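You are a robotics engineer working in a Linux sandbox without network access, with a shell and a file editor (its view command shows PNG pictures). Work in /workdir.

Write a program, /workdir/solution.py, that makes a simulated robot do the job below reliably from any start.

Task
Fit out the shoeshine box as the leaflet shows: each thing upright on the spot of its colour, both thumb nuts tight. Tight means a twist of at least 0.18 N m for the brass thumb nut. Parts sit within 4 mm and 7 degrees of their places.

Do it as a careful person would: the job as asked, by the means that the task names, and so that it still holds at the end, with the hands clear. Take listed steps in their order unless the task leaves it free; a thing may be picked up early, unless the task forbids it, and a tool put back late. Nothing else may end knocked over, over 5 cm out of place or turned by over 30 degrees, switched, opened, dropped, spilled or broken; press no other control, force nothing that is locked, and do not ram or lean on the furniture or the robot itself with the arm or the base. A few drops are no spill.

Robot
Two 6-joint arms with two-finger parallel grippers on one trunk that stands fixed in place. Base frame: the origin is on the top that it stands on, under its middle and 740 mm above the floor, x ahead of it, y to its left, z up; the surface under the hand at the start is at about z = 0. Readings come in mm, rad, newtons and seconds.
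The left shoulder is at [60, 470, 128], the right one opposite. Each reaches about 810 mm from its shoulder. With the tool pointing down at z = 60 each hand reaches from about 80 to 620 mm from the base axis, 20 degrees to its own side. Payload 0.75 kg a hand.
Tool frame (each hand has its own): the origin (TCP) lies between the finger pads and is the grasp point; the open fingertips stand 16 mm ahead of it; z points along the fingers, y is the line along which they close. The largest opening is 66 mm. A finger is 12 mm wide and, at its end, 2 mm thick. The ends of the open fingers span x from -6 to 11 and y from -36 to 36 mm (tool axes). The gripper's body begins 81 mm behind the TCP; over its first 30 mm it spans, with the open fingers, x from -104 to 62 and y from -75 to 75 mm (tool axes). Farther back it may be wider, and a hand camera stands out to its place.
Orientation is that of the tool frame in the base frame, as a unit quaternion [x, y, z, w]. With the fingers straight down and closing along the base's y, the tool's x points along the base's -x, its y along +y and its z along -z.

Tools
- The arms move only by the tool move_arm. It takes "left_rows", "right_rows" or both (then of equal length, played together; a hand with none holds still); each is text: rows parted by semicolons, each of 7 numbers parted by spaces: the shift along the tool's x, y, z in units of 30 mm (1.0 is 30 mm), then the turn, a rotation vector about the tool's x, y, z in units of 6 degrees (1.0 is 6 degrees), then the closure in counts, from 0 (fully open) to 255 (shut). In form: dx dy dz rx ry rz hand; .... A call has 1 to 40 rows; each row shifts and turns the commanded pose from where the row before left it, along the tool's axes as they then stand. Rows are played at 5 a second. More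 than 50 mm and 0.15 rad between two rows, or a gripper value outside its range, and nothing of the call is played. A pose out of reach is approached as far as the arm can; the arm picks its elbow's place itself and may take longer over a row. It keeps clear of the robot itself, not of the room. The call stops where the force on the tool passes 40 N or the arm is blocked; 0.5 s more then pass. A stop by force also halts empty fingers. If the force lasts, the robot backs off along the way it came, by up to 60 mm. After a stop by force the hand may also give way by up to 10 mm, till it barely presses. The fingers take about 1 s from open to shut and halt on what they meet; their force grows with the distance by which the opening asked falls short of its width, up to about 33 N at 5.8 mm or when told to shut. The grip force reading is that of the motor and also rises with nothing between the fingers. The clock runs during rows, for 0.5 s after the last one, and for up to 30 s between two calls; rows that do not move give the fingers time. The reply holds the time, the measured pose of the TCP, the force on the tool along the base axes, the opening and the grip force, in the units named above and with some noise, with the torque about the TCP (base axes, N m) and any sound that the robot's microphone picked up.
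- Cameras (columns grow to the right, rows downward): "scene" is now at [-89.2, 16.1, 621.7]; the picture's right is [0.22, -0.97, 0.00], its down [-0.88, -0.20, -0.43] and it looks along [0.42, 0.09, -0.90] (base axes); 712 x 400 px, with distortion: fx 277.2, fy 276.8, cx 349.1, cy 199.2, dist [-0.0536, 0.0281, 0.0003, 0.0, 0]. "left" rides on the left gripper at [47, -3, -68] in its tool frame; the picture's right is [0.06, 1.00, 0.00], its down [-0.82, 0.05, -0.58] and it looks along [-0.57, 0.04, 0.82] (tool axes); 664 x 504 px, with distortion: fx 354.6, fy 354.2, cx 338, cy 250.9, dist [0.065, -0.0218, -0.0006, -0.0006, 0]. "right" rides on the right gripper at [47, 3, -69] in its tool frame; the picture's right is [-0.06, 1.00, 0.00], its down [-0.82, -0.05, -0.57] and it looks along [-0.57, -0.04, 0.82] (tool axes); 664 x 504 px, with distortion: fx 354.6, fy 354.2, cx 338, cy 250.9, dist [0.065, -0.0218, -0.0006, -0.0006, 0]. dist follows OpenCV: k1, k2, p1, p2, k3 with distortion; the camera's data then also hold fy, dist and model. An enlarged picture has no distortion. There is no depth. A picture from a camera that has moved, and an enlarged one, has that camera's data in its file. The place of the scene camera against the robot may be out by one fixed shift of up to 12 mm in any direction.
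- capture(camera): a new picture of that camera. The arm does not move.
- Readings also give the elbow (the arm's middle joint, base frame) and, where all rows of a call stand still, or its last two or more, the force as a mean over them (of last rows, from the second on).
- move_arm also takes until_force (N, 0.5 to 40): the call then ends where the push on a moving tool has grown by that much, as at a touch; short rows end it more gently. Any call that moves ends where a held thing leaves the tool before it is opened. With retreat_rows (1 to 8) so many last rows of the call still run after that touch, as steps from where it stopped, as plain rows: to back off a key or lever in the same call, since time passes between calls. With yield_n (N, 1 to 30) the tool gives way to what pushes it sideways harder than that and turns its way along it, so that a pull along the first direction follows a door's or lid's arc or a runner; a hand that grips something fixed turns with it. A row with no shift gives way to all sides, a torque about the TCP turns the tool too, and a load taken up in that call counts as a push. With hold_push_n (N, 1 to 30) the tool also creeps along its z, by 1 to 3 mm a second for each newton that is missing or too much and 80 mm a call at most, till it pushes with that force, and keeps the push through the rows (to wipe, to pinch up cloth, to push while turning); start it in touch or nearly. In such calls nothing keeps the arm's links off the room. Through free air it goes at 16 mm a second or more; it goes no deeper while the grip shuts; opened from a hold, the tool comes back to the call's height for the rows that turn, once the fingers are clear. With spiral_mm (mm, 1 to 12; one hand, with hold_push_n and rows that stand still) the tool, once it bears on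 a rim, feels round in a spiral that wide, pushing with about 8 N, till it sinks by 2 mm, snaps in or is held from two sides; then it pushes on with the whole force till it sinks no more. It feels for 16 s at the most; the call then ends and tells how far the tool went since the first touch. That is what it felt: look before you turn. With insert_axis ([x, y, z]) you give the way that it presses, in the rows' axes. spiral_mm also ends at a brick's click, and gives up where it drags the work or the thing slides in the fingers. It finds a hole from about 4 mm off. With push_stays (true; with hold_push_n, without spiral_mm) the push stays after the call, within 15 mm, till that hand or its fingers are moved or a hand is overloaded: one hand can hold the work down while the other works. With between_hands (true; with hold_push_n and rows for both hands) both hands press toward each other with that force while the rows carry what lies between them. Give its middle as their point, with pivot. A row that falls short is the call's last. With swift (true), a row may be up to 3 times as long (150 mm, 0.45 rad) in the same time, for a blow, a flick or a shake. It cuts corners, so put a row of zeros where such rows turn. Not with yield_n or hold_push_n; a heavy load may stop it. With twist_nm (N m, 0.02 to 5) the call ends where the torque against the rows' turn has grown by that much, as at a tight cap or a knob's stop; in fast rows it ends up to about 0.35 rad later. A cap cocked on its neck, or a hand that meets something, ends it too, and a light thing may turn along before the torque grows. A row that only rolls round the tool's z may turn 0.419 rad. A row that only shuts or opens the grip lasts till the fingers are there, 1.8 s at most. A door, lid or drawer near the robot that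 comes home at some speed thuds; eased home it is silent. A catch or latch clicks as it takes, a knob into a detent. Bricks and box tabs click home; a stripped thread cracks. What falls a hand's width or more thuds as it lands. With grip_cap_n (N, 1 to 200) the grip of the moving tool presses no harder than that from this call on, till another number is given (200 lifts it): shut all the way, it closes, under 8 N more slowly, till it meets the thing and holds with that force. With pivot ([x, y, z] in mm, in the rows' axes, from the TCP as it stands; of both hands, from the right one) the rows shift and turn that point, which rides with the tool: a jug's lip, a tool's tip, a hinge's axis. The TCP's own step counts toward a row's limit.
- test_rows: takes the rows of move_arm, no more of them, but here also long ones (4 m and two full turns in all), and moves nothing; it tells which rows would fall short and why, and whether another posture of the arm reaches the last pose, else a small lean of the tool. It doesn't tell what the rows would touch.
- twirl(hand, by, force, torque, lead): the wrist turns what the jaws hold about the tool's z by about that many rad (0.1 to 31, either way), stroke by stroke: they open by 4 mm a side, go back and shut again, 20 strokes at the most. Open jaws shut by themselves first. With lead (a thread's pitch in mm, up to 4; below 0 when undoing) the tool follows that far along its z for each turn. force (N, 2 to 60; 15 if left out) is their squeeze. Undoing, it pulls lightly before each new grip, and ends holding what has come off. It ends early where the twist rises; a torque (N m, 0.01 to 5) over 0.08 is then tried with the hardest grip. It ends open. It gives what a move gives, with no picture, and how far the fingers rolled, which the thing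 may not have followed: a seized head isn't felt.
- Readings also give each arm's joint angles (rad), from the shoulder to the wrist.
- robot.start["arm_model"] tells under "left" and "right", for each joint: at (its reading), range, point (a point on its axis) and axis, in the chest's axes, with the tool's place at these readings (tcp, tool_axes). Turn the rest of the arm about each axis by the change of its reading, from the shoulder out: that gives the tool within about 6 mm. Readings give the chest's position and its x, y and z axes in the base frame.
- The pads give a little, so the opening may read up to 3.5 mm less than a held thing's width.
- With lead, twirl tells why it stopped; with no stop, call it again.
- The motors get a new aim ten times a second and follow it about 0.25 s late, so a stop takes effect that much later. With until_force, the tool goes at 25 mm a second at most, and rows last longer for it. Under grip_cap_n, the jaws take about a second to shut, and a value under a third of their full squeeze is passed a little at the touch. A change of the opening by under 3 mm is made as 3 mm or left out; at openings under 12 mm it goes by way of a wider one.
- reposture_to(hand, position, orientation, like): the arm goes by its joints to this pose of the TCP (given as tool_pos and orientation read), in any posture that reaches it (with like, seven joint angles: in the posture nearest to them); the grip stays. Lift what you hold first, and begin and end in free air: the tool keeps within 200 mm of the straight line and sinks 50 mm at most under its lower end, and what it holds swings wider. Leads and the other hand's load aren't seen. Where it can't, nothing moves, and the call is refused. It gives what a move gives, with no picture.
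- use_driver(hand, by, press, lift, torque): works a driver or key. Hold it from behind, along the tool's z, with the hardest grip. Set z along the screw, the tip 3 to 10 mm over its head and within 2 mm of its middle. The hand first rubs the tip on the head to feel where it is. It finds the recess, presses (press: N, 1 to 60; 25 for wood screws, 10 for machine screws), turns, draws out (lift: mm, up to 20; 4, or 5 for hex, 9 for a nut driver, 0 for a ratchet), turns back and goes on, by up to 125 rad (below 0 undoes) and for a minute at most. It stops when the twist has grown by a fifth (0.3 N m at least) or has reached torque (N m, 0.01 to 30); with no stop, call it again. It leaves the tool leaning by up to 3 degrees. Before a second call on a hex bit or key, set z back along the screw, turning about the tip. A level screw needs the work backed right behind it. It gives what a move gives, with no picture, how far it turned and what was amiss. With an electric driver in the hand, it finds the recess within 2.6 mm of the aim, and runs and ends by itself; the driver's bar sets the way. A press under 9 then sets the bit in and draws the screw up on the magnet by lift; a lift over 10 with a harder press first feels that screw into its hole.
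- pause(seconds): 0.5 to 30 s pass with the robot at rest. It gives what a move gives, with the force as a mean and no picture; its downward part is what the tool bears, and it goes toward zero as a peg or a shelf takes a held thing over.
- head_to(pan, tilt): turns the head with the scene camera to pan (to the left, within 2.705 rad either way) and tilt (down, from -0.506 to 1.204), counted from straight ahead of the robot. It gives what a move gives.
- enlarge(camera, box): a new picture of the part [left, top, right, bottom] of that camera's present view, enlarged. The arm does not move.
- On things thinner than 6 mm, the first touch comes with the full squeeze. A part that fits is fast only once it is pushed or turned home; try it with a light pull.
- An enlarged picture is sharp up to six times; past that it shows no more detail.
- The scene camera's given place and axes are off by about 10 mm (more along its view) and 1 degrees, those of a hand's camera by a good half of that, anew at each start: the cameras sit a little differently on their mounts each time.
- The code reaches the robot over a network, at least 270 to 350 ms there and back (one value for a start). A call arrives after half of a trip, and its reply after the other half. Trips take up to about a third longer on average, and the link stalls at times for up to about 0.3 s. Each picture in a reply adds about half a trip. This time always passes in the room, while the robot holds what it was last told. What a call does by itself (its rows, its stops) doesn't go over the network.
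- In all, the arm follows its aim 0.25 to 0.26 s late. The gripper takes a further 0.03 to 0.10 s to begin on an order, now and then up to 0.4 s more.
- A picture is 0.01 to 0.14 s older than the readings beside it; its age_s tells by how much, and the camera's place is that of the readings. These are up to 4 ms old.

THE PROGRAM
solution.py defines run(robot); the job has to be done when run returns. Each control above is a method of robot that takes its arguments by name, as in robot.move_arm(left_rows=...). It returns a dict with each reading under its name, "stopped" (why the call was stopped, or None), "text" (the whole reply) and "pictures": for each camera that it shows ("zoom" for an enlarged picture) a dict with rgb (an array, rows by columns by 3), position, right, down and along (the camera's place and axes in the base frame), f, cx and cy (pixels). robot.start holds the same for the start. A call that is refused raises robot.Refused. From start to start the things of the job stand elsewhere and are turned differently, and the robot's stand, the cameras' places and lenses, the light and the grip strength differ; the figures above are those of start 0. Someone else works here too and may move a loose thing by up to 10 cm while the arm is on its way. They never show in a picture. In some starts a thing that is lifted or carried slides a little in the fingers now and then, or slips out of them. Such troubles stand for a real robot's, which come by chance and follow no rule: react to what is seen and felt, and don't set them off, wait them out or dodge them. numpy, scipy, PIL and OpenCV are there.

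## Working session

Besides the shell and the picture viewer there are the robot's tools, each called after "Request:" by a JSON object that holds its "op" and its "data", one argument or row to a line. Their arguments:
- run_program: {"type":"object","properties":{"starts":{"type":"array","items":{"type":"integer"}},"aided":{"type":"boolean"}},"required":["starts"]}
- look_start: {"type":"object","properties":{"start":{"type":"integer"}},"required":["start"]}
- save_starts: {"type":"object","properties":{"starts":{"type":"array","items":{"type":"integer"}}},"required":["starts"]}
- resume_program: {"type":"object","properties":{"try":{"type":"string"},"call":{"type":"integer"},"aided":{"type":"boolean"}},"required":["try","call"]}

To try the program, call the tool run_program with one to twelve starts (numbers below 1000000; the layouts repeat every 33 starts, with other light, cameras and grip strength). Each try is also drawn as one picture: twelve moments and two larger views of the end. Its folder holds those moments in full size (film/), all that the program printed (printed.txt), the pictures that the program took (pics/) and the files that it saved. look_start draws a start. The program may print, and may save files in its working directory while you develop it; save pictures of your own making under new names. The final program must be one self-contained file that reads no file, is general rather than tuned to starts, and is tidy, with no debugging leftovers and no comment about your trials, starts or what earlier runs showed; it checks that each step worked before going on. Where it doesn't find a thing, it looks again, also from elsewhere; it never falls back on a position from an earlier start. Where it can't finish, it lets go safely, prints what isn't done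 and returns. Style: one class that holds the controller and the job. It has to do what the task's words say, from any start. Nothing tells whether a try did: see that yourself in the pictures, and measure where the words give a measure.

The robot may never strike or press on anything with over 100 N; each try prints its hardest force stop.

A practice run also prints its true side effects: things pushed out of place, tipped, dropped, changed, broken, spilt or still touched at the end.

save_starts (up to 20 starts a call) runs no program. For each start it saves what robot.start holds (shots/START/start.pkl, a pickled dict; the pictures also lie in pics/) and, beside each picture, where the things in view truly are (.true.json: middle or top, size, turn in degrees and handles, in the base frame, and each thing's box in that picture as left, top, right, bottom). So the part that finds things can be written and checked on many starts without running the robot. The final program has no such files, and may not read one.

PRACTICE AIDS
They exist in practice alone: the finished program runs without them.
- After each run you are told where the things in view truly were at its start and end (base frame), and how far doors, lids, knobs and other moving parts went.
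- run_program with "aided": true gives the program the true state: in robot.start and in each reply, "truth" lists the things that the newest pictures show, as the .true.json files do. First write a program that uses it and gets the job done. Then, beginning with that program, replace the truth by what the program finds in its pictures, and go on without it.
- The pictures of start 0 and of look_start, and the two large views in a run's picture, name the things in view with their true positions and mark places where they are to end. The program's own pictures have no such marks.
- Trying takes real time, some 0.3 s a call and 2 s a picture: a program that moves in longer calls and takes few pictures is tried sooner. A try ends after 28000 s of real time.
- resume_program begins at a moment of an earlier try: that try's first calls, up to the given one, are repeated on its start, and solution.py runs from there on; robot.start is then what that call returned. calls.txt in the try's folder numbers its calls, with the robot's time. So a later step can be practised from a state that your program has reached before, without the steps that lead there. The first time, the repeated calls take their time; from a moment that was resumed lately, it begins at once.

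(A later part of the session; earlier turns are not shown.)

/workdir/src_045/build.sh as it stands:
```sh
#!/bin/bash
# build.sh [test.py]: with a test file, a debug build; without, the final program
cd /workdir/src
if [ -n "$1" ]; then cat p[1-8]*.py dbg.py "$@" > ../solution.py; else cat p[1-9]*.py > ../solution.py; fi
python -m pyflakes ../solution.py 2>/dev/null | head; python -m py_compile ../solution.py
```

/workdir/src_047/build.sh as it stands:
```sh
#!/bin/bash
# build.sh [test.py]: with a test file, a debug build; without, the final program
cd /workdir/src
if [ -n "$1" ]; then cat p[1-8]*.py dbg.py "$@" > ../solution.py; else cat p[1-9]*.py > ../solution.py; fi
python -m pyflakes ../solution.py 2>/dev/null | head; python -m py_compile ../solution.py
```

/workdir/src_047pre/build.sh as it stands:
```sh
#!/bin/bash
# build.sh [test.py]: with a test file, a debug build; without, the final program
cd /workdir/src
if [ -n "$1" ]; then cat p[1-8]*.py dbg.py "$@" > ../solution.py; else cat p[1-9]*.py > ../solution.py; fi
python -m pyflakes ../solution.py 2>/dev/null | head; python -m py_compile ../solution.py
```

```bash
cd /workdir; cat tmp/barfall.py; cat dev/replay.py; cat src/dbg.py; cat src/t3.py src/t14.py src/t11.py
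```

```text
import sys; sys.path.insert(0,'/workdir/dev')
from replay import *
import time
run='047_start125'
for n in (423, 432, 438, 446):
    j,v = load(run,n)
    if v.camera=='scene':
        j.overview=v
        def zoom(*names, j=j):
            j2,v2=load(run,425); return v2
        j.zoom=zoom
    j.missing.add('bar')
    for i,sort in enumerate([KINDS['bar']]+KINDS['bar'].falls):
        j.kinds['bar']=sort
        c=j.candidates(v,'bar')
        g=j.guesses(v,'bar',sort)
        print(n,v.camera,i,' '.join('%.2f@%d,%d/%d'%(a,*P[:2,3],np.degrees(yaw_of(P))) for a,P in c),'|',' '.join('%.2f'%x.merit for x in g))
    j.find_in_seats=lambda *a: False
    j.find(v,'bar')
    if 'bar' not in j.missing:
        print(lying(j,'bar'), six(j.where('bar')))
        if n==423:
            vz=zoom(); overlay(j,vz,['bar'],[j.fit(vz,'bar')],'/workdir/tmp/o.png')
            t=time.time(); p=j.plan('bar'); print(p.hand,p.cost,six(p.grasp),p.rights,len(p.places),time.time()-t)
import sys, pickle, importlib.util
spec = importlib.util.spec_from_file_location('sol', '/workdir/solution.py'); S = importlib.util.module_from_spec(spec); sys.modules['sol'] = S; spec.loader.exec_module(S)
globals().update({k: v for k, v in vars(S).items() if not k.startswith('__')})
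def load(run, n):
    d = pickle.load(open('/workdir/runs/%s/s%03d.pkl' % (run, n), 'rb'))
    j = S.ShoeshineJob.__new__(S.ShoeshineJob); j.edges = np.array([740, 596]); j.missing = set(); vars(j).update(S.unpack(d['job']))
    v = SimpleNamespace(**d['view']); v.image = cv2.GaussianBlur(v.rgb.astype(np.float32) / 20, (0, 0), 0.7); v.slopes = {}
    return j, v
def overlay(j, v, names, fits, out, scale=1.5):
    im = cv2.resize(v.rgb[:, :, ::-1], None, fx=scale, fy=scale, interpolation=cv2.INTER_CUBIC)
    for name, f in zip(names, fits):
        if not f: continue
        px = project(v, apply(inverse(j.eye(v)) @ j.where(name) @ twist(f.move), f.edges.points))
        for p, ok in zip(px, f.edges.found): cv2.circle(im, tuple(np.round(((p + .5) * scale - .5) * 16).astype(int).tolist()), 18, (0, 255, 0) if ok else (0, 0, 255), -1, cv2.LINE_AA, 4)
    cv2.imwrite(out, im)
def desc(f): return 'hidden' if not f else 'share %.2f n %d surprise %.1f move %s sd %s' % (f.share, len(f.edges.found), f.surprise, six(twist(f.move)), np.sqrt(np.diag(f.covariance)[:3]))


import pickle, time, os
np.set_printoptions(precision=2, suppress=True, linewidth=200)
TRUE = {'shoeshine box': ['box'], 'long divider': ['long divider'], 'short divider': ['short divider 1', 'short divider 2'],
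        'blue cleaner bottle': ['blue bottle'], 'white whitener bottle': ['white bottle'], 'yellow dauber brush': ['brush'],
        'black cream jar': ['black jar'], 'red cream jar': ['red jar'], 'green cream jar': ['green jar'], 'bridge bar': ['bar'],
        'green footrest': ['footrest'], 'brass thumb nut': ['nut 1', 'nut 2'], 'leaflet': ['leaflet'], 'wooden divider holder': ['holder']}
def true_poses(truth):
    out = {}; left = {k: list(v) for k, v in TRUE.items()}
    for t in truth:
        if left.get(t['name']):
            n = left[t['name']].pop(0); M = shift(t['centre'][0], t['centre'][1], t['foot_top_z'][0]) @ turn(z=math.radians(t['yaw']))
            out[n] = M @ shift(y=-96.5) @ turn(z=-np.pi / 2) if n == 'leaflet' else M
    return out
def six(M):
    d = untwist(M); return '[%.1f %.1f %.1f | %.1f %.1f %.1f]' % (*d[:3], *np.degrees(d[3:]))
class Rec:
    def __init__(s, robot): s._r = robot; s.n = 0; s.start = robot.start; s.Refused = getattr(robot, 'Refused', Exception); s.pics = []; s.truth = None; s.t = 0
    def __getattr__(s, k):
        f = getattr(s._r, k)
        def call(**a):
            r = f(**a); s.n += 1; s.t = r.get('time', s.t)
            if r.get('truth'): s.truth = r['truth']
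            if k == 'pause': LOG('      pause', r['left_moment'][2], r['right_moment'][2])
            if r.get('stopped') or 'out of reach' in r.get('text', '') or 'sound' in r.get('text', '').lower() or r.get('sounds'):
                LOG(s.n, k, 'STOP' if r.get('stopped') else '', r.get('stopped'), ' / '.join(l for l in r['text'].split('\n') if not l.startswith(('left_', 'right_', 'chest', 'head', 'time', 'left j', 'right j')))[:400])
            return r
        return call
def lying(j, n): return ([k is j.kinds[n] for k in [KINDS[n]] + KINDS[n].falls] + [True]).index(True)
def unpack(job):
    job = dict(job); how = job.pop('lying', {}); job.setdefault('parked', None); job['kinds'] = {n: ([KINDS[n]] + KINDS[n].falls + [f.righted for f in KINDS[n].falls])[how.get(n, 0)] for n in KINDS}; return job
def LOG(*a):
    with open('log.txt', 'a') as f: print(*a, file=f)
class Debug(ShoeshineJob):
    def __init__(s, robot):
        s.shown = None; s.count = 0; super().__init__(Rec(robot)); s.robot.truth = robot.start.get('truth')
    def flush(s):
        if s.shown is not None: cv2.imwrite('v%03d_%s.jpg' % (s.shown[2], s.shown[0].camera), s.shown[1]); s.shown = None
    def snap(s, camera, around=None):
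        s.flush(); v = super().snap(camera, around); v.number = s.robot.n
        if s.keep and not os.path.exists('/workdir/tmp/nokeep'): pickle.dump(dict(view={**vars(v), 'image': None, 'slopes': {}}, job={**{k: x for k, x in vars(s).items() if k not in ('robot', 'shown', 'overview', 'reply', 'trace', 'fits', 'kinds')}, 'lying': {n: lying(s, n) for n in KINDS}}, truth=s.robot.truth), open('s%03d.pkl' % v.number, 'wb'))
        s.shown = (v, cv2.resize(v.rgb[:, :, ::-1], None, fx=1.5, fy=1.5, interpolation=cv2.INTER_CUBIC), v.number); return v
    keep = True; fits = []
    def fit(s, view, name):
        t = time.time(); f = super().fit(view, name)
        if f:
            s.fits.append('%.2f n%d s%.1f %s' % (f.share, len(f.edges.found), f.surprise, six(twist(f.move)) if f.surprise > 1.5 or s.fits else ''))
            if s.shown is not None and s.shown[0] is view and len(s.fits) == 1:
                px = project(view, apply(inverse(s.eye(view)) @ s.where(name) @ twist(f.move), f.edges.points))
                for p, ok in zip(px, f.edges.found): cv2.circle(s.shown[1], tuple(np.round(((p + .5) * 1.5 - .5) * 16).astype(int).tolist()), 18, (0, 255, 0) if ok else (0, 0, 255), -1, cv2.LINE_AA, 4)
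        return f
    def align(s, hand, tool, *a, **k):
        s.trace = []; ok = super().align(hand, tool, *a, **k); LOG('  %d align %s' % (s.robot.n, ' '.join('%.1f/%.1f(%.0f)' % e for e in s.trace))); return ok
    trace = []; verbose = False
    def error(s, hand, tool):
        e = super().error(hand, tool); t = (*e, s.reply[hand + '_contact_force'][2])
        if s.verbose and (not s.trace or s.trace[-1] != t):
            W = turn(z=s.arms[hand].joints[0]); now = s.where(hand); d = now @ inverse(tool)
            LOG('      err rad/tan/z %s rot %s' % (W[:3, :3].T @ (now - tool)[:3, 3], np.degrees(W[:3, :3].T @ untwist(d)[3:])))
        if not s.trace or s.trace[-1] != t: s.trace.append(t)
        return e
    def from_truth(s, names=None):
        for n, M in true_poses(s.robot.truth).items():
            if n not in s.things: s.note(n, None, M, (3, 3, .1, .002, .002, .001 if KINDS[n].round else .03))
        for n in KINDS:
            if 'divider' in n and n in s.things and 'holder' in s.things and s.things[n].parent is None:
                y = 35 * round((inverse(s.where('holder')) @ s.where(n))[1, 3] / 35); s.note(n, 'holder', shift(0, y, 12), (1, .5, .1, .01, .002, .006))
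    def off(s, name):
        if name not in KINDS or name == 'leaflet' or not s.robot.truth: return ''
        c = apply(s.where(name) @ s.kinds[name].rest, (0, 0, KINDS[name].top / 2)); key = [k for k, v in TRUE.items() if name in v][0]
        ts = [t for t in s.robot.truth if t['name'] == key]
        if not ts: return ''
        t = min(ts, key=lambda t: np.linalg.norm(c - t['centre'])); d = c - t['centre']
        return 'OFF %.1f %.1f %.1f' % tuple(d) + ('' if KINDS[name].round else ' yaw %.1f' % ((np.degrees(yaw_of(s.where(name))) - t.get('yaw', 0) + 90) % 180 - 90))
    def measure(s, view, name, *a):
        s.fits = []; ok = super().measure(view, name, *a)
        LOG('   %d %s sees %s: %s  %s  %s' % (s.robot.n, view.camera, name, ok, ' // '.join(s.fits), s.off(name))); return ok
    def carry(s, p):
        LOG('== %d t%d PLAN %s %s cost %.1f direct %s grasp %s' % (s.robot.n, s.robot.t, p.name, p.hand, p.cost, 'RIGHTS' if p.rights else p.seats, six(p.grasp)))
        try: ok = super().carry(p)
        except Trouble as t: LOG('TROUBLE', s.robot.n, t); raise
        LOG('DONE' if ok else 'STOPOVER' if not p.seats else 'MISPLACED', p.name, six(inverse(s.where('box') @ p.places[0][1]) @ s.where(p.name)) if p.seats else six(s.where(p.name))); return ok
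    def recover(s):
        LOG('RECOVER', s.robot.n)
        try: super().recover()
        except Trouble as t: LOG('TROUBLE in recover', s.robot.n, t); raise
    def present(s, hand): LOG('PRESENT', s.robot.n); super().present(hand)
    def review(s):
        before = set(s.done); super().review()
        if before - set(s.done): LOG('REVOKED', before - set(s.done))
        if set(s.done) - before: LOG('ACCEPTED', set(s.done) - before)
    def set_aside(s, hand): LOG('SET ASIDE', s.robot.n); super().set_aside(hand)
    def candidates(s, view, name):
        c = super().candidates(view, name); s.fits = []; LOG('   %d %s seeks %s/%d:' % (s.robot.n, view.camera, name, lying(s, name)), ' '.join('%.2f@%d,%d' % (a, *P[:2, 3]) for a, P in c)); return c
    def find(s, view, name):
        super().find(view, name)
        if name in s.missing: LOG('   NOT FOUND', name, ' // '.join(s.fits))
        elif lying(s, name): LOG('   FALLEN', name, lying(s, name), six(s.where(name)))
    def guesses(s, view, name, sort):
        g = super().guesses(view, name, sort)
        if s.handled: LOG('      guesses', ' '.join('%.2f' % x.merit for x in g), ' | ', ' // '.join(f[:16] for f in s.fits))
        return g
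    def find_edges(s, view): super().find_edges(view); LOG('walls', s.edges)
    def spin(s, hand, angle, pace=0.4, **k):
        r = super().spin(hand, angle, pace, **k)
        if abs(angle) < 0.1: LOG('  twist %.2f lag %.3f opening %.1f' % (s.reply[hand + '_moment'][2], joints_for(s.arms[hand].shoulder, s.arms[hand].aim)[5] - s.arms[hand].joints[5], s.arms[hand].opening), 'q6 %.2f' % s.arms[hand].joints[5])
        return r
    def shuffle(s, hand, tool, *a):
        super().shuffle(hand, tool, *a); LOG('  %d shuffle %.1f/%.1f f %s' % (s.robot.n, *s.error(hand, tool), s.reply[hand + '_contact_force']))
    def draw_out(s, hand, tool, *a):
        s.trace = []; super().draw_out(hand, tool, *a); LOG('  %d draw_out %s' % (s.robot.n, ' '.join('%.1f/%.1f(%.0f)' % e for e in s.trace)))
    def slide_box(s, place):
        LOG('SLIDE BOX', s.robot.n, six(s.where('box')), '->', six(place), 'slack %.0f -> %.0f' % (s.stud_slack(s.where('box')), s.stud_slack(place)))
        try: super().slide_box(place)
        except Trouble as t: LOG('TROUBLE', s.robot.n, t); raise
        LOG('SLID BOX', s.robot.n, six(s.where('box')), 'slack %.0f' % s.stud_slack(s.where('box')))
    def verdict(s):
        s.snap('scene'); s.flush()
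        if not s.robot.truth: return
        T = true_poses(s.robot.truth); out = []
        for n in STEPS:
            if n not in T: out.append(n + ' unseen'); continue
            M = inverse(T['box']) @ T[n]; k = KINDS[n]
            d, a = min((np.linalg.norm((M - seat)[:3, 3]), min(abs(np.degrees(yaw_of(inverse(seat @ t) @ M))) for t in k.turns)) for seat in k.seats)
            out.append('%s %.1f' % (n.replace('divider', 'div').replace(' bottle', '').replace(' jar', ''), d) + ('(%.1f %.1f %.1f)' % tuple((M - k.seats[0])[:3, 3]) if k.round and k is not NUT else '' if k.round else '/%.0f' % a) + ('!!' if d > 3.9 or not k.round and a > 6 else ''))
        LOG('VERDICT t%d' % s.robot.t, ', '.join(out))
    def lower(s, hand, tool, *a, **k):
        s.trace = []; ok = super().lower(hand, tool, *a, **k); LOG('  %d lower %s %s f %s' % (s.robot.n, ok, ' '.join('%.1f/%.1f(%.0f)' % e for e in s.trace), s.reply[hand + '_contact_force'])); return ok
    def set_opening(s, hand, opening, wait=True, **k):
        super().set_opening(hand, opening, wait, **k)
        if wait: LOG('  %d opening %.1f -> %.1f force %.1f' % (s.robot.n, opening, s.arms[hand].opening, s.reply[hand + '_grip_force']))
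    def check_hold(s, hand):
        v = super().check_hold(hand); n = s.arms[hand].held; LOG('  in hand', six(inverse(s.where(n)) @ s.where(hand) @ FINGERTIP @ turn(y=np.pi)), 'opening', s.arms[hand].opening); return v
    @classmethod
    def resume(cls, robot, run, n, overview=4):
        j = cls.__new__(cls); j.shown = None; d = pickle.load(open('/workdir/runs/%s/s%03d.pkl' % (run, n), 'rb'))
        vars(j).update(unpack(d['job'])); j.robot = Rec(robot); j.robot.n = n; j.robot.truth = d['truth']
        j.overview = SimpleNamespace(**pickle.load(open('/workdir/runs/%s/s%03d.pkl' % (run, overview), 'rb'))['view'])
        j.overview.image = cv2.GaussianBlur(j.overview.rgb.astype(np.float32) / 20, (0, 0), 0.7); j.read(j.robot.pause(seconds=0.5)); return j
def run(robot):
    j = Debug(robot); j.run(); j.verdict()
def run(robot):
    j = Debug(robot); j.keep = False; j.survey(); k = int(os.getcwd().split('start')[-1]); rng = np.random.default_rng(k)
    for name in ('bar', 'footrest', ['long divider', 'short divider 2', 'short divider 1'][k % 3]):
        try:
            j.take_stock(); p = j.plan(name); h = p.hand; j.park(HANDS[h == 'left']); j.grip(h, name, p.grasp); j.lift(h)
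            up = rng.choice([0, 40, 70, 100]) if 'div' in name else rng.choice([40, 70, 100])
            if up: j.play(h, j.raised(h, j.arms[h].joints, up)[1:])
            z = j.outline(name)[:, 2].min()
            j.set_opening(h, KINDS[name].width + 3); j.set_opening(h, KINDS[name].width + 20)
            j.arms[h].held = None; j.hand_over(name, None); j.missing.add(name); j.play(h, j.raised(h, j.arms[h].joints, 40)[1:]); j.park(h)
            j.keep = True; j.snap('scene', apply(j.where(name), [(-130, -130, -z), (130, 130, -z), (130, -130, -z), (-130, 130, -z)])); j.flush(); j.keep = False
            print(name, 'dropped from %.0f' % z, 'pic', j.robot.n)
        except Trouble as t: print(name, t); j.recover()
class Dropper(Debug):
    spoiled = set()
    def to_do(s): return [n for n in ('brush', 'white bottle', 'blue bottle', 'green jar') if n not in s.done]
    def bring(s, hand, places):
        arm = s.arms[hand]; name = arm.held
        if name not in s.spoiled:
            s.spoiled.add(name); s.play(hand, s.raised(hand, arm.joints, 45)[1:])
            if 'jar' in name:
                with suppress(Trouble): s.glide(hand, s.where(hand) @ turn(y=0.75 if np.pi - tilt_of(s.where(hand)) > 0.3 else -0.75))
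            s.set_opening(hand, arm.opening + 5, wait=False); s.play(hand, s.raised(hand, arm.joints, 60)[1:]); s.set_opening(hand, 0)
            raise Trouble('DROPPED ' + name)
        return super().bring(hand, places)
def run(robot):
    j = Dropper(robot); j.run(); j.verdict()
```

```bash
cd /workdir; ls runs/047_start125/*.pkl | sed 's/.*\///' | tr '\n' ' ' | cut -c1-3000 | tail -c 900; grep -n -E "TROUBLE|SNAP|snap" runs/047_start125/log.txt | tail -40 | cut -c1-200
```

```text
542.pkl s544.pkl s546.pkl s549.pkl s551.pkl s554.pkl s557.pkl s558.pkl s559.pkl s560.pkl s561.pkl s562.pkl s563.pkl s564.pkl s565.pkl s567.pkl s569.pkl s571.pkl s573.pkl s576.pkl s578.pkl s581.pkl s584.pkl s585.pkl s586.pkl s587.pkl s588.pkl s589.pkl s590.pkl s591.pkl s592.pkl s594.pkl s596.pkl s598.pkl s600.pkl s603.pkl s605.pkl s608.pkl s611.pkl s612.pkl s613.pkl s614.pkl s615.pkl s616.pkl s617.pkl s618.pkl s619.pkl s621.pkl s623.pkl s626.pkl s628.pkl s630.pkl s631.pkl s632.pkl s633.pkl s634.pkl s635.pkl s636.pkl s637.pkl s638.pkl s640.pkl s642.pkl s644.pkl s646.pkl s649.pkl s651.pkl s654.pkl s657.pkl s658.pkl s659.pkl s660.pkl s661.pkl s662.pkl s663.pkl s664.pkl s665.pkl s667.pkl s669.pkl s671.pkl s673.pkl s676.pkl s678.pkl s681.pkl s684.pkl s685.pkl s686.pkl s687.pkl s688.pkl s689.pkl s690.pkl s691.pkl s692.pkl s694.pkl s696.pkl s698.pkl s700.pkl s703.pkl s705.pkl s708.pkl s711.pkl 
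62:TROUBLE 62 the long divider has turned in the fingers
357:TROUBLE 416 the right arm stopped on its way: stopped in row 9 (right hand): the held thing left the tool; the commanded pose is now the measured one
674:TROUBLE 628 the bar is not where it was
```

```bash
cd /workdir; src/build.sh t3.py; ls runs/047_start125/s41*.pkl runs/047_start125/s42*.pkl; sed -n 350,400p runs/047_start125/log.txt | cut -c1-200
```

```text
runs/047_start125/s414.pkl
runs/047_start125/s422.pkl
runs/047_start125/s423.pkl
runs/047_start125/s424.pkl
runs/047_start125/s425.pkl
runs/047_start125/s426.pkl
runs/047_start125/s427.pkl
runs/047_start125/s428.pkl
runs/047_start125/s429.pkl
   406 right sees bar: True  0.97 n195 s1.8 [-0.9 0.0 0.1 | 0.0 0.1 0.0]  OFF -1.9 -3.0 -0.3 yaw 0.4
  408 align 2.9/-1.1(2) 0.7/-2.3(2)
  411 lower True 0.7/25.7(2) 1.4/15.0(2) 0.6/6.8(1) 0.9/0.5(1) f [-0.5, -2.9, 1.1]
  412 opening 0.0 -> 30.9 force 32.8
   414 right sees bar: True  1.00 n181 s1.5 [0.1 -1.0 0.4 | -0.2 -0.7 0.2]  OFF -2.1 -3.3 -0.4 yaw 0.3
  in hand [-60.5 0.3 3.8 | 0.1 0.8 -0.2] opening 30.9
415 move_arm STOP stopped in row 9 (right hand): the held thing left the tool; the commanded pose is now the measured one stopped in row 9 (right hand): the held thing left the tool; the commanded pos
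TROUBLE 416 the right arm stopped on its way: stopped in row 9 (right hand): the held thing left the tool; the commanded pose is now the measured one
RECOVER 416
  417 opening 6.0 -> 6.0 force 0.1
  419 opening 66.0 -> 65.9 force 0.0
RECOVER 421
   424 scene seeks bar/0: 0.65@140,-120 0.55@124,-152 0.41@100,-196 0.39@148,-88 0.33@84,-232
      guesses   |  0.45 n361 s1.6 [ // 0.38 n348 s1.3 [ // 0.37 n323 s2.0 [ // 0.42 n347 s1.4 [ // 0.29 n307 s1.8 [
   NOT FOUND bar 0.45 n361 s1.6 [-4.6 6.1 -0.1 | 0.0 0.0 0.9] // 0.38 n348 s1.3 [4.8 4.0 -0.1 | 0.0 0.0 1.0] // 0.37 n323 s2.0 [4.3 -0.6 -0.1 | -0.0 0.0 3.9] // 0.42 n347 s1.4 [-4.7 1.2 -0.1 | -0.0 -0
   430 scene sees box: True  0.91 n947 s0.7   OFF -1.6 -1.2 -0.7 yaw 0.1
RECOVER 430
   432 right sees right fingers: True  1.00 n88 s1.5 [-0.2 -0.1 0.1 | 0.0 0.0 0.0]  
   432 right sees box: True  0.88 n334 s4.3 [1.1 -0.0 -1.6 | -0.1 -0.2 -0.0]  OFF -1.6 -1.2 -0.7 yaw 0.1
   432 right seeks bar/0: 0.40@128,-116 0.31@112,-148
      guesses   |  0.54 n169 s1.4  // 0.39 n70 s1.4 [-
   NOT FOUND bar 0.54 n169 s1.4  // 0.39 n70 s1.4 [-7.1 2.2 -0.0 | -0.0 0.0 -0.2]
   434 right sees right fingers: True  0.94 n88 s1.2   
   434 right sees box: True  0.93 n123 s2.5 [-0.3 0.3 0.3 | 0.0 0.1 0.0]  OFF -1.5 -1.3 -0.7 yaw 0.2
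   434 right seeks bar/0: 
      guesses   |  
   NOT FOUND bar 
   436 right sees right fingers: True  1.00 n89 s0.5   
   436 right sees box: None    OFF -1.5 -1.3 -0.7 yaw 0.2
   436 right seeks bar/0: 
      guesses   |  
   NOT FOUND bar 
   438 right sees right fingers: True  0.96 n88 s0.6   
   438 right sees box: True  0.91 n189 s2.5 [0.2 0.7 0.2 | 0.0 0.0 -0.1]  OFF -1.3 -1.1 -0.7 yaw 0.2
   438 right seeks bar/0: 0.43@128,-124 0.40@140,-92 0.33@112,-164
      guesses   |  0.56 n144 s1.7 [ // 0.55 n144 s4.1 [ // 0.39 n105 s1.2 [
   NOT FOUND bar 0.56 n144 s1.7 [7.0 -3.7 0.1 | 0.0 -0.0 -1.8] // 0.55 n144 s4.1 [-26.6 -5.4 0.1 | 0.0 -0.0 1.2] // 0.39 n105 s1.2 [0.4 -1.8 0.1 | 0.0 -0.0 -2.4]
   441 left sees left fingers: True  0.99 n104 s0.6   
   441 left sees box: True  0.83 n136 s1.7 [0.1 0.5 -0.0 | 0.0 0.0 0.0]  OFF -1.1 -1.0 -0.7 yaw 0.2
   441 left seeks bar/0: 
      guesses   |  
   NOT FOUND bar 
   443 left sees left fingers: True  1.00 n104 s0.7   
   443 left sees box: None    OFF -1.1 -1.0 -0.7 yaw 0.2
   443 left seeks bar/0: 
      guesses   |  
   NOT FOUND bar 
   446 left sees left fingers: True  0.98 n100 s0.6   
   446 left sees box: True  0.90 n222 s1.6 [0.1 0.5 0.4 | 0.0 -0.0 0.0]  OFF -1.1 -1.1 -0.7 yaw 0.2
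   446 left seeks bar/0: 0.73@128,-136 0.64@112,-172 0.59@140,-100 0.44@100,-212 0.35@152,-68
      guesses   |  0.49 n184 s2.5 [ // 0.45 n186 s0.5 [ // 0.53 n181 s2.4 [ // 0.41 n178 s2.2 [ // 0.51 n160 s3.5 [
```

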